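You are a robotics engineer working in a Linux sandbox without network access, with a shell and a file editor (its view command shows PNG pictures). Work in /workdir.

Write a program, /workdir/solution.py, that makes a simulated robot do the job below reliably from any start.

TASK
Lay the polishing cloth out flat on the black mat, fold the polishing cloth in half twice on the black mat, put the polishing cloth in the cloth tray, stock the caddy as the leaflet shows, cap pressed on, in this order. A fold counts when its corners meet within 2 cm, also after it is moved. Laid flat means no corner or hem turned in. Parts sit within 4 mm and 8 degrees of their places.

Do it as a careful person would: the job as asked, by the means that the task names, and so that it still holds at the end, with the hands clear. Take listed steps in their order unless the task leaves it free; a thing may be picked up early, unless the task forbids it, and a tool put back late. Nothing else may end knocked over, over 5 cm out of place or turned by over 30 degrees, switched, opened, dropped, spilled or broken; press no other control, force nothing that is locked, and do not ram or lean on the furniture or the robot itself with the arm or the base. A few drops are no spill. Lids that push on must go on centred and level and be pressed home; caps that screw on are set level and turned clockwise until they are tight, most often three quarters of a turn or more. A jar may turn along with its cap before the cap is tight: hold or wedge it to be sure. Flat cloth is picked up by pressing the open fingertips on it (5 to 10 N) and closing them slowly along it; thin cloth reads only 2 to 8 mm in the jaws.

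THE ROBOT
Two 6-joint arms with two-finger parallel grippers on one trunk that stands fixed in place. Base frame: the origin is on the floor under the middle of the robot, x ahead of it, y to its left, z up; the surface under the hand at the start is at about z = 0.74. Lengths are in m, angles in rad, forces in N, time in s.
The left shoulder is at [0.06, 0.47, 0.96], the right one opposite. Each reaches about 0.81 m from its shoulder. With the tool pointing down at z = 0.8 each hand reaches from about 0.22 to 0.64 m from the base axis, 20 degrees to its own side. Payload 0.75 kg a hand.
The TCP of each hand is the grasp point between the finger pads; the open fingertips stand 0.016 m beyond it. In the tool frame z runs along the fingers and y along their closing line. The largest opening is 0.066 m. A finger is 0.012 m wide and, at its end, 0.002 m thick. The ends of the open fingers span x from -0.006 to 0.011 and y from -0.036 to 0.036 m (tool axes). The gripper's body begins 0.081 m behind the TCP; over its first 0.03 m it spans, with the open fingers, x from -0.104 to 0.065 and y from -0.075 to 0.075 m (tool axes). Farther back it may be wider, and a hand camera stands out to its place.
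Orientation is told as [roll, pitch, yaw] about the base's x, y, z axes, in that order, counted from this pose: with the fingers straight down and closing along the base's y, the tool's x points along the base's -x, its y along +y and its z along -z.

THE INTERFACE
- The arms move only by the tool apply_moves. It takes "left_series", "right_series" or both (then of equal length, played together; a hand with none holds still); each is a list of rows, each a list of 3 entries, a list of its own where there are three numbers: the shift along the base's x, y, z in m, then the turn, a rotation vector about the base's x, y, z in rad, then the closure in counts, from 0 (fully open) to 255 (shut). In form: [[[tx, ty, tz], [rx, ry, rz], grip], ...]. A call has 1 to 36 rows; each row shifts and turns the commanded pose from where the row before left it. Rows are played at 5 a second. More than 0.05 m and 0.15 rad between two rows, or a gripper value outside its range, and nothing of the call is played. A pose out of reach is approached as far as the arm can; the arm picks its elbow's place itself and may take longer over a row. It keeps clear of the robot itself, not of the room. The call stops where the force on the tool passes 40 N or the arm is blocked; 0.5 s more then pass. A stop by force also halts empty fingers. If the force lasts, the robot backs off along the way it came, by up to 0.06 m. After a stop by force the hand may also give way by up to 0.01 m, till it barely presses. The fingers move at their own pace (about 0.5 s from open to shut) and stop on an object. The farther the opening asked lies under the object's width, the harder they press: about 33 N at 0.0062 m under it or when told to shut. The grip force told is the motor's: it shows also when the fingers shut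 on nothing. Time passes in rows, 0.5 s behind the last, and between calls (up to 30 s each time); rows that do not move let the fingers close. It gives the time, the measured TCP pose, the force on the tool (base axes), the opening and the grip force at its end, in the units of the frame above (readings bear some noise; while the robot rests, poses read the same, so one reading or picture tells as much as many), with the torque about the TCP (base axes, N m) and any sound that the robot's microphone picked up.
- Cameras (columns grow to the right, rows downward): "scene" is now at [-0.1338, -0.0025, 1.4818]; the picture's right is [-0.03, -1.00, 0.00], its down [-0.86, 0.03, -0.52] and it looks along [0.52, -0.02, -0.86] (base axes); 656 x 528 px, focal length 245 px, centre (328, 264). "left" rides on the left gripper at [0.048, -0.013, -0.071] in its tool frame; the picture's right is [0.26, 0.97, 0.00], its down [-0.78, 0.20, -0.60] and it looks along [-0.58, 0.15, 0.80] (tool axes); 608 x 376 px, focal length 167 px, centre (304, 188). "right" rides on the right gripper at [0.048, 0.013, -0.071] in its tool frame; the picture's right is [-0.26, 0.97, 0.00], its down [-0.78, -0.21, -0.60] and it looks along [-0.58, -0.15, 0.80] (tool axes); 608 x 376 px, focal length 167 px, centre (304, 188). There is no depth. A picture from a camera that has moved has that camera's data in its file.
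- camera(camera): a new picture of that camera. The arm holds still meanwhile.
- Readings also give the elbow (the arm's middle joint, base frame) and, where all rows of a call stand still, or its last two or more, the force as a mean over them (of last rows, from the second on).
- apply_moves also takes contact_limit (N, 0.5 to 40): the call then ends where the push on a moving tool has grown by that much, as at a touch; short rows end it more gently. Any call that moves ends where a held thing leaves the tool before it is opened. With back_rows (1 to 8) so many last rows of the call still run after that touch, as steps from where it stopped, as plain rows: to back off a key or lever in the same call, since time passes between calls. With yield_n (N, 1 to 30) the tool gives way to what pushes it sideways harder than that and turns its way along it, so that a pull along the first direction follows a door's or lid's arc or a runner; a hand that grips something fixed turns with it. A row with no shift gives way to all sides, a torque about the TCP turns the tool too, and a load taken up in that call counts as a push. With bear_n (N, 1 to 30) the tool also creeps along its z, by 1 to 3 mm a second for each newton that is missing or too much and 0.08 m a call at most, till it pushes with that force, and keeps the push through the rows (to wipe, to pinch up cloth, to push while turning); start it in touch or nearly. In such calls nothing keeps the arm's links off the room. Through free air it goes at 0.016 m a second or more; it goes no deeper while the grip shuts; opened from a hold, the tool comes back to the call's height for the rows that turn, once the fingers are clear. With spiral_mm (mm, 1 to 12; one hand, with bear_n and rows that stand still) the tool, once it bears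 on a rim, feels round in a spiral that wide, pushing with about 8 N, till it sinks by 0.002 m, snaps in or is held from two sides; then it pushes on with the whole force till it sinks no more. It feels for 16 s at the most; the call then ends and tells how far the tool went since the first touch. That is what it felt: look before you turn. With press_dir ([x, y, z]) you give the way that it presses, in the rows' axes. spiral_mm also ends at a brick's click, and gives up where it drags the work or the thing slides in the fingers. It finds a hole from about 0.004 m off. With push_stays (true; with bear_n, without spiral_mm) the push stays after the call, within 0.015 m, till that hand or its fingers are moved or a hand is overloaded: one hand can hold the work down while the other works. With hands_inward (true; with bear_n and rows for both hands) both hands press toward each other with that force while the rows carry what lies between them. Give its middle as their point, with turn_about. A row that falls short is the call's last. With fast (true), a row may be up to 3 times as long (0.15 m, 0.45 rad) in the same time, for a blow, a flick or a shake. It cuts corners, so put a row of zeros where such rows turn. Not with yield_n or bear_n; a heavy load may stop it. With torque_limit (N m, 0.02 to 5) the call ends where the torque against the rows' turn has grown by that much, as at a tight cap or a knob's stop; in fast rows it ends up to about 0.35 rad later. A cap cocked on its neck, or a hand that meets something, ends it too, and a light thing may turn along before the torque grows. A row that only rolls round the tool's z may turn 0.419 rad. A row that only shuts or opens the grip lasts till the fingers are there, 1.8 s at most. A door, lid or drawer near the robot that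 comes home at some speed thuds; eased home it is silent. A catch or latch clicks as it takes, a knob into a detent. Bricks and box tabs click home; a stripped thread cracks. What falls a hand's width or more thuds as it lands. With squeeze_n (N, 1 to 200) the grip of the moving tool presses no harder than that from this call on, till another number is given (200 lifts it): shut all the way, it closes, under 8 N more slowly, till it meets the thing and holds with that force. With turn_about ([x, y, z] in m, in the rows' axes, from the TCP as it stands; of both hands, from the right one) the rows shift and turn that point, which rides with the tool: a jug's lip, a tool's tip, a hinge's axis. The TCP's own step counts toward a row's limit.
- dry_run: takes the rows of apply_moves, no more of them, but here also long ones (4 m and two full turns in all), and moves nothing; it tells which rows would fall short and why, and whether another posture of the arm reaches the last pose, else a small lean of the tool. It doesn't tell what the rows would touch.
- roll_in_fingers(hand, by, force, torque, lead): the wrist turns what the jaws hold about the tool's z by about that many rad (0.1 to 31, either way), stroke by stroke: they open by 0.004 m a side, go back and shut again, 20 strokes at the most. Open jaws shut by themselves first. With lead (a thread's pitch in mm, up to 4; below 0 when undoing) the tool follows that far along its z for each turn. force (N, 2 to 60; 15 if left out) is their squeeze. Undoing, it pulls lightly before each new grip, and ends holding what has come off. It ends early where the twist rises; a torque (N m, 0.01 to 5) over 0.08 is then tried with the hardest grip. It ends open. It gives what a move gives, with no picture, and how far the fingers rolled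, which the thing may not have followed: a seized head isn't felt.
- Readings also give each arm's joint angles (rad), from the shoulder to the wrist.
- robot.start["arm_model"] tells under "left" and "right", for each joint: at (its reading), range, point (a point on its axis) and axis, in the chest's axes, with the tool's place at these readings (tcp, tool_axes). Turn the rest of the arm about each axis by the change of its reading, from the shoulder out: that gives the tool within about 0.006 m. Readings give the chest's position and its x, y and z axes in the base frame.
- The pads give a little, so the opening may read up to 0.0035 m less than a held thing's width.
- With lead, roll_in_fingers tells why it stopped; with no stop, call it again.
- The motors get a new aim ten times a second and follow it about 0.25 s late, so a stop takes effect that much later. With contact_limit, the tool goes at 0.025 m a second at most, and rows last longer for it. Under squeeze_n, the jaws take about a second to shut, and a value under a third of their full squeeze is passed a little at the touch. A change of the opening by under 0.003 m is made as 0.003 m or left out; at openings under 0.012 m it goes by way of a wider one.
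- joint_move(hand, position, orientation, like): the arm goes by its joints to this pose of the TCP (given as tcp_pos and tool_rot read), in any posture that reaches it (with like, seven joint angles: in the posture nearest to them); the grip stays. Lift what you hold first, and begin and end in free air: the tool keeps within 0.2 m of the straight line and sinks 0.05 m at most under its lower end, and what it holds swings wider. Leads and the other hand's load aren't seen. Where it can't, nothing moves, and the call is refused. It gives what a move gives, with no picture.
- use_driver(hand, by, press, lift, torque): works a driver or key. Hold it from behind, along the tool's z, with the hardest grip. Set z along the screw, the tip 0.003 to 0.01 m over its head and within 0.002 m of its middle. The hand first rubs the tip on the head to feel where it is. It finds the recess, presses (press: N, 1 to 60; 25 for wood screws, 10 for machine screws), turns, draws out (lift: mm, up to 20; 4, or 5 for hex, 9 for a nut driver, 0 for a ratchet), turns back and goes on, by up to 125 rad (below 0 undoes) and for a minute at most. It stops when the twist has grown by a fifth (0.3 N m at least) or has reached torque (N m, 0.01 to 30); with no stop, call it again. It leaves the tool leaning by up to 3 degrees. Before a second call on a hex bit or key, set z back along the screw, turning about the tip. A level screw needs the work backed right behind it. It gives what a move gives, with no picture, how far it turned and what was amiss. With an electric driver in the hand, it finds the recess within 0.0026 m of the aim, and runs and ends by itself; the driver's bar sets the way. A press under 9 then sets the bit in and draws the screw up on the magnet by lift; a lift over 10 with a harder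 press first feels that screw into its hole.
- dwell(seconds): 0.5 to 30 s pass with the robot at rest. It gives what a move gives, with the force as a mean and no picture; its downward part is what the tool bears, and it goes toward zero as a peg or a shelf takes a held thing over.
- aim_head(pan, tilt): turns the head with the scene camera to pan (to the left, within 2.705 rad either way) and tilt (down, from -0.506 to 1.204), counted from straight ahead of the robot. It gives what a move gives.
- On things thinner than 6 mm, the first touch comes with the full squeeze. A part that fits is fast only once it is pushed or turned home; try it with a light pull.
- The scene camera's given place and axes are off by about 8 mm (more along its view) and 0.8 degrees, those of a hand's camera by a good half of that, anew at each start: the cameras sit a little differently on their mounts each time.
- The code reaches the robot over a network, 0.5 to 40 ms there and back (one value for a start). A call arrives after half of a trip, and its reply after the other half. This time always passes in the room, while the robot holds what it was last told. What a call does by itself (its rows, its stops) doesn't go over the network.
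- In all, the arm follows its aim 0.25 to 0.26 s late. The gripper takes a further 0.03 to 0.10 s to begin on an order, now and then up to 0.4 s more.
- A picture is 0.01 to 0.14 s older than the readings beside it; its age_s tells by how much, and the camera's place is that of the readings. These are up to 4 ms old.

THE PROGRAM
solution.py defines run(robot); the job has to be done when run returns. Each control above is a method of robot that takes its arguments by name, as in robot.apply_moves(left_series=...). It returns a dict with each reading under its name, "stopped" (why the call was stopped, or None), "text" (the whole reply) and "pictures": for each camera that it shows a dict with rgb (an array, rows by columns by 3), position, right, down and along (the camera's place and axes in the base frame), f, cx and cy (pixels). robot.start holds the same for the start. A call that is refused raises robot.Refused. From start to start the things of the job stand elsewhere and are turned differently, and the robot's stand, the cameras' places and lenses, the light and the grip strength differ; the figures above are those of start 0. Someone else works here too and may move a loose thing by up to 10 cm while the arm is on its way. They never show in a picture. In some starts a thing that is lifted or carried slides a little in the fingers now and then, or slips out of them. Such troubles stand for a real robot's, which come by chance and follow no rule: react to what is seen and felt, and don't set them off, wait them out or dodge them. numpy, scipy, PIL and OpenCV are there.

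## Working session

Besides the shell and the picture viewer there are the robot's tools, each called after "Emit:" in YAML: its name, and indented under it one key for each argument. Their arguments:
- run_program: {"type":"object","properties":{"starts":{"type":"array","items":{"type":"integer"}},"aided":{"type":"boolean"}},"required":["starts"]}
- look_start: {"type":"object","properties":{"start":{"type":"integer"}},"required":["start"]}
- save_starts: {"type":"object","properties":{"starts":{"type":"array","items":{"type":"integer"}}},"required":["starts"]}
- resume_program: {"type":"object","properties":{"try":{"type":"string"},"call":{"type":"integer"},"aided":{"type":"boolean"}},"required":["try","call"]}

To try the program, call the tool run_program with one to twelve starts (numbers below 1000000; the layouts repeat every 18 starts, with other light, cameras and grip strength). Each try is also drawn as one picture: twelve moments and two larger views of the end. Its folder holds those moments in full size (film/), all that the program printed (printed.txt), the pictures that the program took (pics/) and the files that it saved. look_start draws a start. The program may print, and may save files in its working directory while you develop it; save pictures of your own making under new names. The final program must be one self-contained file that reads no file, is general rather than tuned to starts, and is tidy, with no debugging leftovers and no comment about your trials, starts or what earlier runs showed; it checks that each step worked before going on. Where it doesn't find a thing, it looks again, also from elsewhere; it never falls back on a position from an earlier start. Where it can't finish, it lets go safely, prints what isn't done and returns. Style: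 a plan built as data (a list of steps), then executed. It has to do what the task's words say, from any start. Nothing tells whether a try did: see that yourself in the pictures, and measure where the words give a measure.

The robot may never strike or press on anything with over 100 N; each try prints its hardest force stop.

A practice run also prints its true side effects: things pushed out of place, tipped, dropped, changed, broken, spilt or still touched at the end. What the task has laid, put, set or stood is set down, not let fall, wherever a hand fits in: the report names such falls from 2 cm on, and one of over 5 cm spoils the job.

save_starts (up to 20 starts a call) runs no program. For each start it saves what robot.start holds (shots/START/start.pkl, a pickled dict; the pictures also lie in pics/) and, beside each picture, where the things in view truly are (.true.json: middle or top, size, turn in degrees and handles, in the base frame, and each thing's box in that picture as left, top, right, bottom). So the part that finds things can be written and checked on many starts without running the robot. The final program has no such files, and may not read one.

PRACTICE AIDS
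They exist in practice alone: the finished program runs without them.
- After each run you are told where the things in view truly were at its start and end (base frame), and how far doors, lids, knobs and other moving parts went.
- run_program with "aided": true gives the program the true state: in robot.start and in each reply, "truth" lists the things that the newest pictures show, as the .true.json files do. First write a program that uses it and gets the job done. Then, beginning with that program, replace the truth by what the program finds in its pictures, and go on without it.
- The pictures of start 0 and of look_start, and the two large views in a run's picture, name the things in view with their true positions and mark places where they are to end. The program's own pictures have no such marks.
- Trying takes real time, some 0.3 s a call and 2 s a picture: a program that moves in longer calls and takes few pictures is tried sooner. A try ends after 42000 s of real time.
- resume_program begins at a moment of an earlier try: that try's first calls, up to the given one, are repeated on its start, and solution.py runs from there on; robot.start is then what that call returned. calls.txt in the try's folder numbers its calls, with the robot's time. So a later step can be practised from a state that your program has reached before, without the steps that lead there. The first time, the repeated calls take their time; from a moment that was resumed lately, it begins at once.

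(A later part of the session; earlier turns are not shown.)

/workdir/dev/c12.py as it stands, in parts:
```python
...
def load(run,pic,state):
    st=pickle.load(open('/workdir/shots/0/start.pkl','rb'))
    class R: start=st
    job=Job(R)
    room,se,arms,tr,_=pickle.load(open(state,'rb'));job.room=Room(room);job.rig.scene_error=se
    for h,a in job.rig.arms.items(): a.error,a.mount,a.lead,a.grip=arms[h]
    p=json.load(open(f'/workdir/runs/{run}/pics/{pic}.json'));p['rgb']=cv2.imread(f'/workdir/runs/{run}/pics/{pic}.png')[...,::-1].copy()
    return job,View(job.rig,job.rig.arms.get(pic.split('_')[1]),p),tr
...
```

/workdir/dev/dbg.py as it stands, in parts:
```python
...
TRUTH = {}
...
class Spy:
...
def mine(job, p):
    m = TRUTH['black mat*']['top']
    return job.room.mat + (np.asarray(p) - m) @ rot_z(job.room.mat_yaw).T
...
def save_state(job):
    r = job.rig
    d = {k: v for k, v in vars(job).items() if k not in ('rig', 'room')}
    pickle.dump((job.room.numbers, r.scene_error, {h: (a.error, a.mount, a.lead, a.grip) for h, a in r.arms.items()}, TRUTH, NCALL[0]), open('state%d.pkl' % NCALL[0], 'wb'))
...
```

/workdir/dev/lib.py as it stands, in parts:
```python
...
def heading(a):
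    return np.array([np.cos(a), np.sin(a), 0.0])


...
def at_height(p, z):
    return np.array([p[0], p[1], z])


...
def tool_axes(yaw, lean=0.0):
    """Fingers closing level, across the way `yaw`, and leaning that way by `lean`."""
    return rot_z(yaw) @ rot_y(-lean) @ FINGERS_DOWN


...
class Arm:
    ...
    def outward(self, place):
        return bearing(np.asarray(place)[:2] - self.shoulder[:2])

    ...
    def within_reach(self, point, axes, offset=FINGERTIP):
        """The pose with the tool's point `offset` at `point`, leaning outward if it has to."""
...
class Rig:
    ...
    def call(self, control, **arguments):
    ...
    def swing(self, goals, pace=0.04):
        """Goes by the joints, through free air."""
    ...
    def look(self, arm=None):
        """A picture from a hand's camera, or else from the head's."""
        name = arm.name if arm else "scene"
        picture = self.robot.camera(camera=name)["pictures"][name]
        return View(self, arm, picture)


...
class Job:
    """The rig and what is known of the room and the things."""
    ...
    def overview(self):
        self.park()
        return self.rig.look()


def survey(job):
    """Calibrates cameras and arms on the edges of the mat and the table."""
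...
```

```bash
cd /workdir; cat dev/src/40_cloth.py dev/src/45_fold.py
```

```text
# ---------------------------------------------------------------- handling the cloth

CLOTH_SIDE = 0.30
CLOTH_IN_JAWS = 0.0009
PINCH_OPENING = 0.048
PINCH_FORCE = 8.0
DRAG_REACH = 0.69
STROKE_REACH = 0.71
FRONT = 0.29
OPEN_AREA = 0.07


@dataclass
class Hold:
    """A pinch: its place, the tool's yaw and lean, and what it costs the arm."""
    arm: Arm
    point: np.ndarray
    yaw: float
    lean: float
    cost: float = 0.0

    def pose(self, height=0.0):
        axes = tool_axes(self.yaw, self.lean)
        return self.point + height * UP - axes @ FINGERTIP, axes

    def balls(self):
        return self.arm.balls(self.arm.inverse(*self.pose()), PINCH_OPENING)


def surface_under(room, point):
    return at_height(point, MAT_TOP if room.mat_margin(point) > -0.02 else TABLE)


def holds_at(arm, point, across, twist=0.0):
    """The ways to pinch at a point with the jaws closing about along `across`, best first."""
    holds = []
    for side, off, lean in itertools.product((-1, 1), np.unique([-twist, -twist / 2, 0.0, twist / 2, twist]),
                                             np.arange(-0.7, 0.75, 0.1)):
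        hold = Hold(arm, point, bearing(across) + side * np.pi / 2 + off, lean)
        hold.cost = (max(arm.strain(hold.pose(h)) for h in (0.0, 0.03)) + 2 * abs(lean) + 2 * abs(off)
                     + 0.1 * abs(wrap(hold.yaw - arm.outward(point))))
        if np.isfinite(hold.cost):
            holds.append(hold)
    return sorted(holds, key=lambda hold: hold.cost)


def hold_pair(lefts, rights):
    """The best two pinches that keep the hands apart, with their cost."""
    shapes = {id(hold): hold.balls() for hold in lefts[:40] + rights[:40]}
    for pair in sorted(itertools.product(lefts[:40], rights[:40]), key=lambda p: p[0].cost + p[1].cost):
        if gap_between(*(shapes[id(hold)] for hold in pair)) > 0.02:
            return list(pair), pair[0].cost + pair[1].cost
    return None, np.inf


def pinch(rig, holds, opening=PINCH_OPENING):
    """Presses the open fingertips on the cloth and gathers it between them."""
    for attempt in range(3):
        empty = [hold for hold in holds if attempt == 0 or hold.arm.width < CLOTH_IN_JAWS]
        for hold in empty:
            hold.arm.grip = closure(opening + 0.006 * attempt)
        if attempt == 0:
            rig.swing({h.arm: h.arm.within_reach(h.point + 0.09 * UP, h.pose()[1]) for h in holds})
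        else:
            rig.follow({h.arm: [h.pose(0.025)] for h in empty}, 0.008)
        low = {hold.arm: hold.pose(0.007) for hold in empty}
        rig.follow({arm: [pose] for arm, pose in low.items()}, 0.018)
        rig.settle(low, 0.001, 3)
        rig.press(low, PINCH_FORCE + 2 * attempt)
        rig.nudge({arm: 0 * UP for arm in low}, 255, rows=7)
        rig.ease(low)
        if all(hold.arm.width > CLOTH_IN_JAWS for hold in holds):
            return
    rig.open_to([hold.arm for hold in holds], opening)
    raise Failed("the fingers did not pick the cloth up")


def carry(rig, routes, pace=0.018):
    """Takes the fingertips through their places and axes; the cloth must stay in the jaws."""
    for station in zip(*routes.values()):
        goals = {arm: [arm.within_reach(*pose)] for arm, pose in zip(routes, station)}
        for _ in range(3):
            stopped = rig.follow(goals, pace)
            if any(arm.width < CLOTH_IN_JAWS / 2 for arm in routes):
                raise Failed("the cloth slipped out of the fingers")
            if not stopped:
                break
            if "left the tool" not in stopped:
                raise Failed("a hand struck something")


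def spread(rig, outward):
    """Lets go with the fingertips on the mat, so that they smooth the pinch out."""
    rig.press(outward, 5.0)
    rig.nudge({arm: way * PINCH_OPENING / 2 for arm, way in outward.items()}, closure(PINCH_OPENING), rows=5)
    rig.ease(outward)


def tauten(rig, most):
    """Parts the hands till the cloth between them is taut; gives their span."""
    span = apart(rig.left.tip, rig.right.tip)
    while span < most:
        line = unit(at_height(rig.left.tip - rig.right.tip, 0.0))
        carry(rig, {arm: [(arm.tip + arm.side * 0.004 * line, arm.pose[1])] for arm in rig.arms.values()})
        before, span = span, apart(rig.left.tip, rig.right.tip)
        if span < before + 0.003 or (rig.right.force - rig.left.force) @ line > 2 * 6.0:
            break

    return span


def best_place(cloth, room, yaw):
    """Where on the mat the open cloth has most room."""
    free = cloth.free_mat(room)
    side = np.linspace(-1, 1, 31)
    border = np.r_[[(a, b, 0) for a in side for b in (-1, 1)], [(a, b, 0) for a in (-1, 1) for b in side]]
    border = border @ rot_z(yaw).T * CLOTH_SIDE / 2
    steps = np.arange(-0.06, 0.061, 0.005)
    places = room.mat + np.array([(x, y, 0.0) for x in steps for y in steps])
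    clear = cloth.plan.at(free, places[:, None] + border).min(1)
    liked = room.mat + [-0.03, 0.0, 0.0]
    return places[np.argmax(np.minimum(clear, 0.03) - 0.1 * np.linalg.norm(places - liked, axis=1))]


def drag(job, cloth, goal):
    """Draws the cloth by its leading hem, raised so that it clears the mat's edge."""
    rig, room = job.rig, job.room
    way = max(quarters(room.mat_yaw), key=lambda n: n @ (goal - cloth.middle))
    normal = max(quarters(cloth.yaw), key=lambda n: n @ way)
    point = surface_under(room, cloth.rim(cloth.middle, way) - 0.02 * normal)
    length = (goal - point) @ way + (0.0 if cloth.area > OPEN_AREA else CLOTH_SIDE / 2)
    options = []
    for arm in rig.arms.values():
        steps = [s for s in np.linspace(0, max(length, 0.05), 41) if apart(point + s * way, arm.shoulder) < DRAG_REACH]
        for hold in holds_at(arm, point, np.cross(UP, normal), 0.3)[:1] if steps else ():
            options.append((max(steps) - 0.02 * hold.cost, max(steps), hold))
    if not options:
        raise Failed("the cloth is out of reach")
    _, length, hold = max(options, key=lambda option: option[0])
    pinch(rig, [hold], 0.045)
    axes = tool_axes(hold.yaw)
    carry(rig, {hold.arm: [(at_height(point + share * length * way, MAT_TOP + height), axes)
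                           for share, height in ((0.15, 0.03), (0.7, 0.03), (1.0, 0.01))]}, 0.02)
    spread(rig, {hold.arm: 0 * UP})


def stroke_routes(lines, turned=0.0):
    """Each hand's poses along its line, turning with the cloth; None where they are out of reach
    or the hands would meet."""
    if any(apart(point, arm.shoulder) > STROKE_REACH for arm, line in lines.items() for point in line):
        return None
    for ends in itertools.product((0.0, 1.3, -1.3), repeat=2):
        stations = {arm: list(zip(line, np.linspace(end - turned, end, len(line))))
                    for end, (arm, line) in zip(ends, lines.items())}
        if any(abs(yaw) > 0.5 and point[0] < FRONT for own in stations.values() for point, yaw in own):
            continue
        try:
            routes = {arm: [arm.within_reach(point, tool_axes(yaw)) for point, yaw in own]
                      for arm, own in stations.items()}
        except Failed:
            continue
        shapes = [[arm.balls(arm.inverse(*pose), 0.0) for pose in route] for arm, route in routes.items()]
        if min(gap_between(a, b) for a, b in zip(*shapes)) > 0.02:
            return routes
    return None


def corner_strokes(job, cloth, goal):
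    """Strokes that take the two corners that lag most toward their places round `goal`."""
    rig, room = job.rig, job.room
    normals = quarters(room.mat_yaw)
    wanted = goal + (normals + np.roll(normals, 1, 0)) * CLOTH_SIDE / 2
    lags = [(wanted - cloth.corners)[[k, (k + 1) % 4]].mean(0) @ normals[k] for k in range(4)]
    partly_off = room.mat_margin(cloth.corners[[0, 3]]).min() < -0.02 and lags[1] > 0.03
    usable = cloth.plan.places[(cloth.depth > 0.011) & (cloth.free_mat(room, 0.02) > 0.028)]
    for k in [1] if partly_off else np.argsort(lags)[::-1][:2]:
        ends = [k, (k + 1) % 4]
        if not len(usable):
            break
        starts = np.array([at_height(usable[np.linalg.norm(usable - c, axis=1).argmin()], MAT_TOP)
                           for c in cloth.corners[ends]])
        offsets = (starts - cloth.corners[ends]) * [1, 1, 0]
        if np.linalg.norm(offsets, axis=1).max() > 0.08:
            continue
        goals = wanted[ends] + offsets @ rot_z(room.mat_yaw - cloth.yaw).T
        if partly_off:
            goals += min(0.0, (starts[0] - goals[0]) @ normals[2]) * normals[2]
        for share, arms in itertools.product(np.arange(1.0, 0.19, -0.05), itertools.permutations(rig.arms.values())):
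            routes = stroke_routes({arm: np.linspace(a, a + share * (b - a), 4) for arm, a, b in zip(arms, starts, goals)})
            if routes:

                return routes
    return None


def stroke(rig, routes, opening=0.004):
    """Presses the fingertips on the cloth and slides it with them."""
    for arm in routes:
        arm.grip = closure(opening)
    rig.swing({arm: arm.within_reach(place + axes @ FINGERTIP + 0.08 * UP, axes)
               for arm, ((place, axes), *_) in routes.items()})
    low = {arm: (route[0][0] + 0.008 * UP, route[0][1]) for arm, route in routes.items()}
    rig.follow({arm: [pose] for arm, pose in low.items()}, 0.018)
    rig.settle(low, 0.0015, 2)
    rig.press(routes, 5.0)
    heights = {arm: (arm.place - route[0][0])[2] * UP for arm, route in routes.items()}
    stopped = rig.follow({arm: [(place + heights[arm], axes) for place, axes in route[1:]]
                          for arm, route in routes.items()}, 0.012, bear_n=3, press_dir=[0, 0, -1])

    for arm in routes:
        arm.push = np.zeros(6)
    rig.nudge(dict.fromkeys(routes, 0.025 * UP))
    if stopped:
        raise Failed("a hand struck something")


def lay_flat(job):
    for attempt in range(10):
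        cloth = Cloth(job.overview(), job.room)
        goal = best_place(cloth, job.room, job.room.mat_yaw)
        on_mat = cloth.plan.at(cloth.free_mat(job.room), cloth.outline).min() > 0.006
        report(job, cloth, on_mat)
        if cloth.is_flat and on_mat and apart(cloth.centre, goal) < 0.02:
            return cloth
        try:
            if routes := corner_strokes(job, cloth, goal):
                stroke(job.rig, routes)
            else:
                drag(job, cloth, goal)
        except Failed as trouble:
            print("Laying the cloth out again:", trouble)
            let_cloth_go(job)
    raise Failed("the cloth does not lie flat")


def let_cloth_go(job):
    """Lowers whatever cloth is in the jaws to the mat, and opens them."""
    rig = job.rig
    holding = [arm for arm in rig.arms.values() if arm.grip == 255 and arm.width > CLOTH_IN_JAWS / 2]
    if holding:
        rig.follow({arm: [arm.within_reach(at_height(arm.tip + [0.05, 0, 0], MAT_TOP + 0.025), arm.pose[1])]
                    for arm in holding}, 0.02)
    rig.open_to(rig.arms.values(), PINCH_OPENING)


# ---------------------------------------------------------------- folding

RIDGE_OPENING = 0.043
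RIDGE_WIDTH = 0.016
HANG_HEIGHT = 0.168
LAY_FROM = 0.56
# Way gone and height of the fingertips while hanging cloth is drawn down on the mat.
LAY = ((0.005, 0.150, 1.0), (0.06, 0.132, 0.9), (0.12, 0.112, 0.7), (0.17, 0.085, 0.4), (0.22, 0.048, 0.15), (0.26, 0.015, 0.0))
P = dict(tilt=0.55, inset1=0.022, lean1=0.35, insetL=0.034, insetR=0.034, lean2=-0.42, op=0.043, ease=0.016, force=8.0, lay=LAY, inner2=0.034, tilt2=0.0, tidy=True, shut=0.0, **{'from': 0.56})


def middle_holds(rig, cloth, insets, lean):
    """Two pinches on the line that halves the cloth between its near and its far edge."""
    holds = []
    for arm, inset in zip(rig.arms.values(), insets):
        out = arm.side * cloth.leftward
        point = cloth.rim(cloth.centre, out) - inset * out
        point = (cloth.rim(point, cloth.ahead) + cloth.rim(point, -cloth.ahead)) / 2
        holds.append(Hold(arm, point, cloth.yaw - np.sign(lean) * arm.side * np.pi / 2, lean))
    return holds


def raise_ridge(rig, holds):
    """Both hands gather all layers into one ridge, and grip it at its foot."""
    arms = [hold.arm for hold in holds]
    for arm in arms:
        arm.grip = closure(P['op'])
    rig.swing({h.arm: (h.pose(0.05)[0] + [0.0, 0.02 * h.arm.side, 0.0], h.pose()[1]) for h in holds})
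    low = {hold.arm: hold.pose(0.007) for hold in holds}
    rig.follow({arm: [pose] for arm, pose in low.items()}, 0.018)
    rig.settle(low, 0.0007, 4)
    rig.press(arms, P['force'])
    for width, rows in ((P['ease'], 6), (P['shut'], 7)) if P['ease'] else ((P['shut'], 10),):
        rig.nudge(dict.fromkeys(arms, 0 * UP), closure(width), rows)
        rig.open_to(arms, width)
        rig.ease(arms)


def halves(rig, hold):
    """How far the cloth reaches from a hand's shut fingers, toward the robot and away from it."""
    view, tip = rig.look(hold.arm), hold.arm.tip
    camera_side = hold.arm.pose[1][:, 0] * [1, 1, 0]
    ahead = np.cross(unit(camera_side), UP)
    ahead *= np.sign(ahead[0])
    steps = np.arange(0.04, 0.2, 0.001)
    lengths = []
    for way in (-1, 1):
        line = at_height(tip + 0.008 * unit(camera_side), hold.point[2]) + way * steps[:, None] * ahead
        pixels = view.pixels(line)
        lengths.append(steps[is_yellow(colours_at(view.rgb, pixels)) & view.shows(pixels)].max(initial=0.0))
    return np.array(lengths)


def hang_and_lay(rig, holds):
    """Lifts the ridge till both halves hang, and draws them down on each other toward the robot."""
    middle = (rig.left.tip + rig.right.tip) / 2
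    spokes = [(hold.arm.tip - middle) * [1, 1, 0] for hold in holds]

    def go(stations, pace):
        carry(rig, {hold.arm: [(np.array([x, middle[1], MAT_TOP + height]) + spoke, rot_y(-tilt * P['tilt']) @ hold.pose()[1])
                               for x, height, tilt in stations] for hold, spoke in zip(holds, spokes)}, pace)

    go([(middle[0], HANG_HEIGHT, 0.0)], 0.02)
    span = tauten(rig, apart(*spokes) + 0.006)
    spokes = [span / 2 * unit(spoke) for spoke in spokes]
    go([(P['from'], HANG_HEIGHT, 1.0)], 0.02)
    rig.call("dwell", seconds=1.0)
    probe(rig, 'hang')
    go([(P['from'] - gone, height, tilt) for gone, height, tilt in P['lay']], 0.015)
    rig.open_to(rig.arms.values(), 0.03)


def fold(job, insets, lean, level, layers):
    rig = job.rig
    for attempt in range(4):
        cloth = Cloth(job.overview(), job.room, MAT_TOP + level)
        holds = middle_holds(rig, cloth, np.add(insets, 0.003 * attempt), lean)
        probe(rig, 'before', holds)
        raise_ridge(rig, holds)
        lengths = np.array([halves(rig, hold) for hold in holds])
        STAGE[0] == 'f2' and note('halves', *mm(lengths.ravel()), 'w', *[round(h.arm.width * 1e3, 1) for h in holds])
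        probe(rig, 'pinch')
        if layers == 1 or (rig.left.width > 0.0026 and lengths.min() > 0.1285 and np.abs(lengths[:, 0] - lengths[:, 1]).max() < 0.013):
            break
        if attempt < 3:
            spread(rig, dict.fromkeys(rig.arms.values(), 0 * UP))
    hang_and_lay(rig, holds)


def fold_once(job):
    keep = dict(P); P.update(op=0.043, ease=0.016, force=8.0, shut=0.0, lay=LAY, tilt=0.55, **{'from': 0.56})
    fold(job, (P['inset1'],) * 2, P['lean1'], 0.001, 1)
    P.update(keep)


def fold_again(job):
    fold(job, (P['insetL'], P['insetR']), P['lean2'], 0.004, 2)


def turn_strip(job):
    """Slides the halved cloth round by a quarter turn, so that both hands reach its middle."""
    cloth = Cloth(job.overview(), job.room, MAT_TOP + 0.004)
    start, goal = at_height(cloth.centre, MAT_TOP), job.room.mat + [-0.02, 0.03, 0.0]
    spokes = np.array([0.0, 0.12, 0.0]), np.array([0.02, -0.11, 0.0])
    routes = stroke_routes({
        arm: [start + s * (goal - start) + rot_z(cloth.yaw + s * (np.pi / 2 + 0.03 - cloth.yaw)) @ spoke * (1 + 0.02 * s)
              for s in np.linspace(0, 1, 10)] for arm, spoke in zip(job.rig.arms.values(), spokes)}, np.pi / 2 - cloth.yaw)
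    if not routes:
        raise Failed("the halved cloth is out of reach")
    stroke(job.rig, routes)


def face_tray(job):
    """Twists the folded cloth round under the open fingertips, its last fold toward the tray."""
    arm, view = job.rig.right, job.overview()
    cloth = Cloth(view, job.room, MAT_TOP + 0.008)
    tray, yaw = find_tray(view, job.room)
    start, way = at_height(cloth.centre, MAT_TOP + 0.005), heading(yaw + np.pi / 2)
    goal = at_height(tray + (job.room.mat[1] + 0.07 - tray[1]) / way[1] * way, start[2])
    turned = yaw + np.pi / 2 - cloth.yaw
    stroke(job.rig, {arm: [arm.within_reach(start + s * (goal - start), tool_axes(yaw + 0.7 + (s - 1) * turned))
                           for s in np.linspace(0, 1, 8)]}, OPENING)


def grip_fold(job, cloth, inner=0.034):
    """One fingertip presses on the layers behind the last fold, the other scoops the fold up."""
    rig, arm = job.rig, job.rig.right
    outer, thick = 0.012, 0.0046
    out = -cloth.leftward
    nose = cloth.rim(cloth.centre, out)
    axes = turn(np.cross(UP, out) * np.arcsin(thick * 0.6 / (inner + outer))) @ tool_axes(cloth.yaw)
    point = at_height(nose + (outer - inner) / 2 * out, MAT_TOP + thick * 0.7)
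    arm.grip = closure(inner + outer)
    rig.swing({arm: (point + 0.06 * UP - axes @ FINGERTIP, axes)})
    low = {arm: (point + 0.007 * UP - axes @ FINGERTIP, axes)}
    rig.follow({arm: [low[arm]]}, 0.018)
    rig.settle(low, 0.001, 3)
    rig.press(low, PINCH_FORCE)
    rig.nudge({arm: 0 * UP}, 255, rows=7)
    rig.open_to([arm], 0.0)
    rig.ease(low)


def tidy(job):
    rig, arm = job.rig, job.rig.right
    cloth = Cloth(job.overview(), job.room, MAT_TOP + 0.008)
    grip_fold(job, cloth); probe(rig, 'picked')
    start, way = at_height(arm.tip, MAT_TOP), -cloth.leftward
    carry(rig, {arm: [(start + gone * way + height * UP, tool_axes(cloth.yaw)) for gone, height in ((0.02, 0.03), (0.05, 0.03), (0.09, 0.014))]}, 0.015)
    rig.open_to([arm], 0.024)


def put_in_tray(job):
    """Grips the last fold and draws the cloth over the tray's rim, so that its layers never hang apart."""
    rig, arm = job.rig, job.rig.right
    view = job.overview()
    cloth = Cloth(view, job.room, MAT_TOP + 0.008)
    tray, yaw = find_tray(view, job.room)
    grip_fold(job, cloth, P['inner2']); probe(rig, 'picked')
    axes, way = tool_axes(yaw), heading(yaw - np.pi / 2)
    carry(rig, {arm: [(at_height(arm.tip + 0.04 * way, TABLE + 0.045), axes)]
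                + [(tray + gone * way + height * UP, axes) for gone, height in ((-0.04, 0.041), (0.03, 0.02), (0.072, 0.016))]}, 0.015)
    rig.open_to([arm], 0.024)
```

```bash
cd /workdir; cat dev/dbg.py dev/xh.py dev/xc.py dev/x36.py dev/build.py; cat dev/st.py
```

```text
import pickle, time, os
np.set_printoptions(precision=4, suppress=True, linewidth=170)
TRUTH = {}
NCALL = [0]
def note_truth(r):
    for t in r.get('truth') or []:
        TRUTH[t['name'] + ('*' if 'top' in t else '')] = t
class Spy:
    def __init__(self, robot):
        self.robot, self.start, self.Refused = robot, robot.start, robot.Refused
        note_truth(robot.start)
    def __getattr__(self, name):
        def f(**kw):
            r = getattr(self.robot, name)(**kw)
            NCALL[0] += 1
            note_truth(r)
            if r.get('stopped') and 'left the tool' not in r['stopped']: print('   [call %d stopped: %s]' % (NCALL[0], str(r['stopped'])[:150]))
            return r
        return f
def mine(job, p):
    m = TRUTH['black mat*']['top']
    return job.room.mat + (np.asarray(p) - m) @ rot_z(job.room.mat_yaw).T
def cloth_truth(job, tag=''):
    t = TRUTH['polishing cloth']
    c = mine(job, t['own_corners'])
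    print(tag, 'call', NCALL[0], 'open', t['lies_open'], 'top', t['top_z'], 'corners', np.round(c, 3).tolist(), 'clock %.0f' % (time.time() - T0))
    return c
def save_state(job):
    r = job.rig
    d = {k: v for k, v in vars(job).items() if k not in ('rig', 'room')}
    pickle.dump((job.room.numbers, r.scene_error, {h: (a.error, a.mount, a.lead, a.grip) for h, a in r.arms.items()}, TRUTH, NCALL[0]), open('state%d.pkl' % NCALL[0], 'wb'))
def load_state(robot, path):
    room, se, arms, tr, NCALL[0] = pickle.load(open(path, 'rb'))
    TRUTH.update(tr)
    rb = Spy(robot)
    st = dict(pickle.load(open('/workdir/shots/0/start.pkl', 'rb')))
    real = rb.start
    rb.start = st
    job = Job(rb)
    job.room, job.rig.scene_error = Room(room), se
    for h, a in job.rig.arms.items():
        a.error, a.mount, a.lead, a.grip = arms[h]
        if 'left_width' in real: a.read(real)
    job.rig.call('dwell', seconds=0.5)
    return job
T0 = time.time()
def run(robot):
    import traceback
    try: main(robot)
    except Exception as e:
        print('ERR', repr(e), [f'{f.name}:{f.lineno}' for f in traceback.extract_tb(e.__traceback__)][1:])
def mm(v): return (np.asarray(v) * 1e3).round().astype(int).tolist()
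def note(*a): print(' ', *a)
PEEK = [False]
def peek(rig):
    if PEEK[0]:
        rig.look(); print('   corners', [mm(np.array(c) - [0, 0, .742]) for c in TRUTH['polishing cloth']['own_corners']])
def variant():
    for i in range(100):
        try:
            os.close(os.open('/workdir/v/lock%d' % i, os.O_CREAT | os.O_EXCL)); return i
        except FileExistsError: pass
def tip_pose(tip, axes): return tip - axes @ FINGERTIP, axes
def report(job, cl, on_mat): pass
QUIET = []; W = [0]; JOB = [None]; ORDER = [None]; C0 = [None]; STAGE = ['']
def truth(job=None): return mine(JOB[0], TRUTH['polishing cloth']['own_corners'])[ORDER[0] or [0, 1, 2, 3]]
def set_order():
    """nl, nr, fr, fl of the flat cloth"""
    ORDER[0] = None; c = truth(); m = c.mean(0)
    ORDER[0] = [int(np.argmax((c - m) @ d)) for d in ([-1, 1, 0], [-1, -1, 0], [1, -1, 0], [1, 1, 0])]; TRUTH['order'] = ORDER[0]
def gaps(tag):
    c = truth()
    if STAGE[0] in ('f1', 'turn'):
        print(tag, 'L', mm(c[3] - c[0])[:2], 'R', mm(c[2] - c[1])[:2], 'len', mm([apart(c[0], c[1]), apart(c[2], c[3])]))
    else:
        c = c[[3, 0, 1, 2]]; d = c - c.mean(0)
        if STAGE[0] in ('face', 'tidy', 'tray'): d = d @ rot_z(np.pi / 2)
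        W[0] = mm(max(np.linalg.norm(a - b) for a in c for b in c))
        print(tag, 'x', *mm(d[:, 0]), 'y', *mm(d[:, 1]), *(['z'] + mm(c[:, 2] - MAT_TOP) if 'hang' in tag else []), 'WORST' if 'free' in tag else 'worst', W[0])
def probe(rig, tag, holds=None):
    if STAGE[0] == 'f1': return
    if tag == 'before':
        C0[0] = c = truth(); return
    rig.look()
    if tag == 'pinch': d = truth() - C0[0]; print(' gather low', *mm(d[[0, 1], 0]), 'top', *mm(d[[3, 2], 0]))
    else: gaps(' ' + tag)
def stage(job, name, step):
    STAGE[0] = name; step(job); view = job.overview()
    if name in ():
        cl = Cloth(view, job.room, MAT_TOP + .003); c = truth(); m = (c[2] + c[3]) / 2; w = unit(at_height(m - cl.centre, 0)); w = unit(np.cross(UP, c[2] - c[3])) * np.sign(np.cross(UP, c[2] - c[3]) @ w)
        print(' bulge', mm([(cl.rim(at_height(p - .04 * w, MAT_TOP), w) - m) @ w for p in np.linspace(c[3], c[2], 7)[1:-1]]), 'sides', mm(cl.sides), 'yaw %.2f' % cl.yaw)
    if name == 'flat': set_order()
    elif name in QUIET: pass
    else: gaps('%s c%d free' % (name, NCALL[0]))
    save_state(job)
def resume(robot, path):
    job = JOB[0] = load_state(robot, '/workdir/runs/' + path); ORDER[0] = TRUTH.get('order'); return job
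LB = ((0.0, 0.150, 1.0), (0.05, 0.132, 1.0), (0.10, 0.108, 0.9), (0.15, 0.07, 0.6), (0.20, 0.025, 0.4), (0.22, 0.014, 0.3), (0.30, 0.012, 0.0))
B = {'lay': LB, 'from': .60}
SETS = [dict(), B, dict(inner2=.024), dict(inner2=.024, **B)]
def main(robot):
    V = variant() % len(SETS); P.update(SETS[V]); print('V', V); QUIET.extend(['f1', 'face'])
    job = JOB[0] = Job(Spy(robot)); survey(job)
    for name, step in (('flat', lay_flat), ('f1', fold_once), ('turn', turn_strip), ('f2', fold_again), ('face', face_tray), ('tidy', tidy), ('tray', put_in_tray)):
        stage(job, name, step)
        if W[0] > 45: break
import sys,glob
src=''.join(open(f).read() for f in sorted(glob.glob('/workdir/dev/src/*.py')))
open('/workdir/dev/lib.py','w').write(src)
if len(sys.argv)>1:
    extra=''.join('\n\n'+open('/workdir/dev/'+a).read() for a in sys.argv[1:] if a!='final')
    open('/workdir/solution.py','w').write(src.rstrip('\n')+'\n'+extra)
# st.py RUN stage_from_end[,..] : scene pictures of all starts of a run that follow saved states
import sys,cv2,numpy as np,glob,json,re
rows=[]
for d in sorted(glob.glob(f'/workdir/runs/{sys.argv[1]}*/')):
    calls=[l for l in open(d+'calls.txt')]
    fs=sorted(glob.glob(d+'pics/*scene.png'),key=lambda f:int(f.split('/')[-1].split('_')[0]));ims=[]
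    for k in map(int,sys.argv[2].split(',')):
        f=fs[k];im=cv2.imread(f);j=json.load(open(f[:-3]+'json'));s=j['f']/245
        c=np.array([0.42,-0.04,0.75])-j['position'];z=c@j['along'];u=int(328+j['f']*(c@j['right'])/z);v=int(264+j['f']*(c@j['down'])/z)
        w,h=int(60*s),int(50*s);im=cv2.resize(im[v-h:v+h,u-w:u+w],(228,190),interpolation=cv2.INTER_CUBIC);cv2.putText(im,d.split('start')[1][:-1]+':'+f.split('/')[-1][:3],(4,14),0,0.45,(0,0,255),1);ims.append(im)
    rows.append(np.vstack(ims))
cv2.imwrite('/workdir/v/a.png',np.hstack(rows))
```

```bash
cd /workdir; ls shots/0 shots/0/pics; cat shots/0/pics/*scene.true.json | python3 -c "
import json,sys
for t in json.load(sys.stdin): print(t)"; ls dev
```

```text
shots/0:
pics
start.pkl

shots/0/pics:
000_left.json
000_left.png
000_left.true.json
000_right.json
000_right.png
000_right.true.json
000_scene.json
000_scene.png
000_scene.true.json
time_s
things
build.py
c1.py
c10.py
c11.py
c12.py
c13.py
c2.py
c3.py
c4.py
c5.py
c6.py
c7.py
c8.py
c9.py
c9b.py
cl.py
cz.py
dbg.py
hs.py
lib.py
mh.py
mix.py
old
poses.pkl
sheet.py
src
st.py
t1.py
t2.py
t3.py
t4.py
t5.py
t6.py
x1.py
x10.py
x11.py
x12.py
x13.py
x14.py
x15.py
x16.py
x17.py
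x18.py
x19.py
x2.py
x20.py
x21.py
x22.py
x23.py
x24.py
x25.py
x26.py
x27.py
x28.py
x29.py
x3.py
x30.py
x31.py
x32.py
x33.py
x34.py
x35.py
x36.py
x37.py
x38.py
x4.py
x5.py
x6.py
x7.py
x8.py
x9.py
xc.py
xh.py
zl.py
zoom.py
```

View /workdir/start0/pics/000_scene.png

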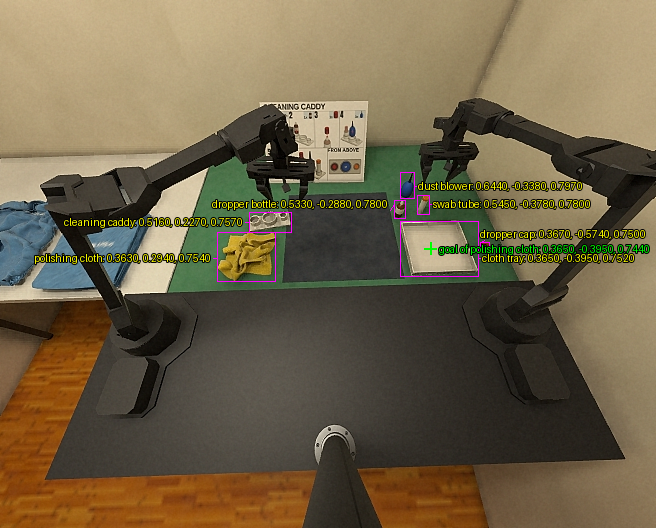

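```bash
cd /workdir; python3 - <<'E'
import json
d=json.load(open('shots/0/pics/000_scene.true.json'))
for t in d['things']: print(t)
E
```

```text
{'name': 'polishing cloth', 'centre': [0.363, 0.294, 0.754], 'corners': [[0.294, 0.379, 0.768], [0.277, 0.201, 0.745], [0.458, 0.208, 0.755], [0.456, 0.375, 0.741]], 'top_z': 0.78, 'own_corners': [[0.311, 0.366, 0.741], [0.277, 0.201, 0.745], [0.458, 0.208, 0.755], [0.456, 0.375, 0.741]], 'lies_open': 0.37, 'box': [217, 232, 275, 281]}
{'name': 'black mat', 'top': [0.455, -0.05, 0.742], 'size': [0.42, 0.42], 'yaw': -90.0}
{'name': 'cloth tray', 'top': [0.365, -0.395, 0.744], 'size': [0.21, 0.21], 'yaw': -90.0}
{'name': 'cleaning caddy', 'centre': [0.516, 0.227, 0.757], 'size': [0.16, 0.07, 0.032], 'yaw': -81.0, 'tilt': 1, 'foot_top_z': [0.74, 0.774], 'box': [249, 212, 291, 232]}
{'name': 'dropper bottle', 'centre': [0.533, -0.288, 0.78], 'size': [0.031, 0.031, 0.08], 'yaw': 96.0, 'tilt': 0, 'foot_top_z': [0.74, 0.82], 'box': [394, 200, 405, 218]}
{'name': 'dust blower', 'centre': [0.644, -0.338, 0.797], 'size': [0.046, 0.046, 0.115], 'yaw': 45.0, 'tilt': 0, 'foot_top_z': [0.74, 0.855], 'box': [400, 172, 414, 198]}
{'name': 'swab tube', 'centre': [0.545, -0.378, 0.78], 'size': [0.023, 0.023, 0.081], 'yaw': -37.0, 'tilt': 0, 'foot_top_z': [0.74, 0.821], 'box': [417, 195, 429, 214]}
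{'name': 'dropper cap', 'centre': [0.367, -0.574, 0.75], 'size': [0.02, 0.02, 0.024], 'yaw': 5.0, 'tilt': 90, 'foot_top_z': [0.74, 0.76], 'box': [480, 242, 489, 248]}
{'name': 'cloth tray', 'centre': [0.365, -0.395, 0.752], 'size': [0.22, 0.22, 0.024], 'yaw': -90.0, 'tilt': 0, 'foot_top_z': [0.74, 0.764], 'box': [400, 221, 478, 276]}
```

```bash
cd /workdir; python3 - <<'E'
import json,glob
import numpy as np
for s in range(18):
    T={}
    for f in glob.glob(f'shots/{s}/pics/*.true.json'):
        for t in json.load(open(f))['things']: T[t['name']]=t
    def g(n):
        t=T.get(n)
        if not t: return '   --   '
        c=t.get('centre') or t.get('top')
        return '(%.3f,%.3f,y%d)'%(c[0],c[1],round(t.get('yaw',0)))
    print(s,*[n[:3]+g(n) for n in ('cleaning caddy','dropper bottle','dust blower','swab tube','dropper cap','cloth tray')])
print(list(T))
E
```

```text
0 cle(0.516,0.227,y-81) dro(0.533,-0.288,y96) dus(0.644,-0.338,y45) swa(0.545,-0.378,y-37) dro(0.367,-0.574,y5) clo(0.365,-0.395,y-90)
1 cle(0.551,0.267,y-114) dro(0.555,-0.472,y18) dus(0.697,-0.512,y58) swa(0.541,-0.601,y134) dro(0.569,-0.357,y-67) clo(0.397,-0.404,y-90)
2 cle(0.557,0.181,y-103) dro(0.670,-0.318,y177) dus(0.609,-0.573,y76) swa(0.404,-0.581,y-71) dro(0.636,-0.372,y-178) clo(0.396,-0.436,y-90)
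3 cle(0.555,0.283,y-100) dro(0.709,-0.347,y-117) dus(0.411,-0.589,y131) swa(0.656,-0.523,y-160) dro(0.550,-0.290,y29) clo(0.388,-0.415,y-90)
4 cle(0.551,0.295,y95) dro(0.582,-0.495,y120) dus(0.616,-0.421,y-32) swa(0.551,-0.568,y48) dro(0.608,-0.346,y62) clo(0.405,-0.406,y-100)
5 cle(0.594,0.324,y98) dro(0.705,-0.269,y14) dus(0.714,-0.375,y174) swa(0.567,-0.531,y108) dro(0.612,-0.306,y33) clo(0.380,-0.397,y-94)
6 cle(0.591,0.314,y40) dro(0.611,-0.399,y-141) dus(0.501,-0.579,y-57) swa(0.602,-0.299,y-66) dro(0.647,-0.464,y-48) clo(0.365,-0.395,y-90)
7 cle(0.571,0.316,y100) dro(0.590,-0.338,y133) dus(0.572,-0.589,y-32) swa(0.599,-0.509,y-102) dro(0.652,-0.345,y-81) clo(0.373,-0.416,y-93)
8 cle(0.609,0.339,y52) dro(0.566,-0.418,y56) dus(0.505,-0.565,y-72) swa(0.727,-0.376,y8) dro(0.556,-0.346,y36) clo(0.375,-0.396,y-87)
9 cle(0.578,0.240,y-138) dro(0.579,-0.333,y-178) dus(0.579,-0.467,y62) swa(0.652,-0.556,y-134) dro(0.582,-0.547,y-125) clo(0.394,-0.402,y-95)
10 cle(0.598,0.298,y126) dro(0.617,-0.411,y164) dus(0.481,-0.591,y-20) swa(0.666,-0.576,y98) dro(0.685,-0.323,y83) clo(0.408,-0.408,y-95)
11 cle(0.615,0.242,y-178) dro(0.527,-0.577,y100) dus(0.695,-0.478,y-38) swa(0.597,-0.456,y-54) dro(0.632,-0.402,y-170) clo(0.373,-0.461,y-88)
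12 cle(0.593,0.322,y-171) dro(0.646,-0.459,y123) dus(0.528,-0.578,y176) swa(0.450,-0.627,y-31) dro   --    clo(0.368,-0.452,y-88)
13 cle(0.537,0.284,y-101) dro(0.512,-0.464,y158) dus(0.656,-0.552,y6) swa(0.441,-0.505,y-87) dro(0.684,-0.435,y91) clo(0.408,-0.308,y87)
14 cle(0.558,0.228,y66) dro(0.442,-0.601,y-68) dus(0.590,-0.461,y141) swa(0.623,-0.374,y97) dro(0.529,-0.528,y-117) clo(0.373,-0.397,y-94)
15 cle(0.597,0.250,y102) dro(0.652,-0.333,y-154) dus(0.711,-0.500,y-66) swa(0.629,-0.405,y26) dro(0.553,-0.335,y77) clo(0.393,-0.436,y-88)
16 cle(0.566,0.367,y-122) dro(0.564,-0.343,y-120) dus(0.555,-0.435,y-102) swa(0.662,-0.397,y-64) dro(0.672,-0.500,y95) clo(0.378,-0.414,y-90)
17 cle(0.559,0.204,y107) dro(0.753,-0.406,y-103) dus(0.599,-0.289,y49) swa(0.665,-0.500,y71) dro(0.749,-0.347,y21) clo(0.405,-0.427,y-105)
['polishing cloth', 'black mat', 'cloth tray', 'cleaning caddy', 'dropper bottle', 'dust blower', 'swab tube', 'dropper cap']
```

```bash
cd /workdir; cat > dev/yc.py <<'E'
VIEWS = []
def keep(job, tag, view):
    VIEWS.append(dict(tag=tag, rgb=view.rgb, f=view.f, centre=view.centre, place=view.place, axes=view.axes, arm=view.arm and view.arm.name,
                      tool=view.arm and view.arm.pose, width=view.arm and view.arm.width, room=job.room.numbers,
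                      truth={k: dict(t, mine=mine(job, t['centre'])) for k, t in TRUTH.items() if isinstance(t, dict) and 'centre' in t}))
    pickle.dump(VIEWS, open('views.pkl', 'wb'))
    return view
def true_at(job, name): return mine(job, TRUTH[name]['centre'])
E
cat > dev/y1.py <<'E'
def main(robot):
    job = JOB[0] = Job(Spy(robot)); survey(job); rig = job.rig
    keep(job, 'scene', job.overview())
    def pose(arm, p, short, z, spin=0.0):
        out = arm.outward(p) + spin
        return arm.within_reach(at_height(p - short * heading(out), z), tool_axes(out))
    c = true_at(job, 'cleaning caddy')
    lefts = [pose(rig.left, c, .06, .84), pose(rig.left, c, .02, .81, .9), pose(rig.left, c, .04, .81, -.9), (np.array([.6, .08, .93]), tool_axes(-.45, .75))]
    for name, left in zip(('dropper bottle', 'dust blower', 'swab tube', 'dropper cap'), lefts):
        if name not in TRUTH: continue
        rig.swing({rig.right: pose(rig.right, true_at(job, name), .07, .89), rig.left: left})
        rig.call('dwell', seconds=0.5)
        keep(job, name, rig.look(rig.right)); keep(job, 'caddy', rig.look(rig.left))
    save_state(job)
E
python3 dev/build.py dbg.py xh.py xc.py yc.py y1.py
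```

```text
(no output)
```

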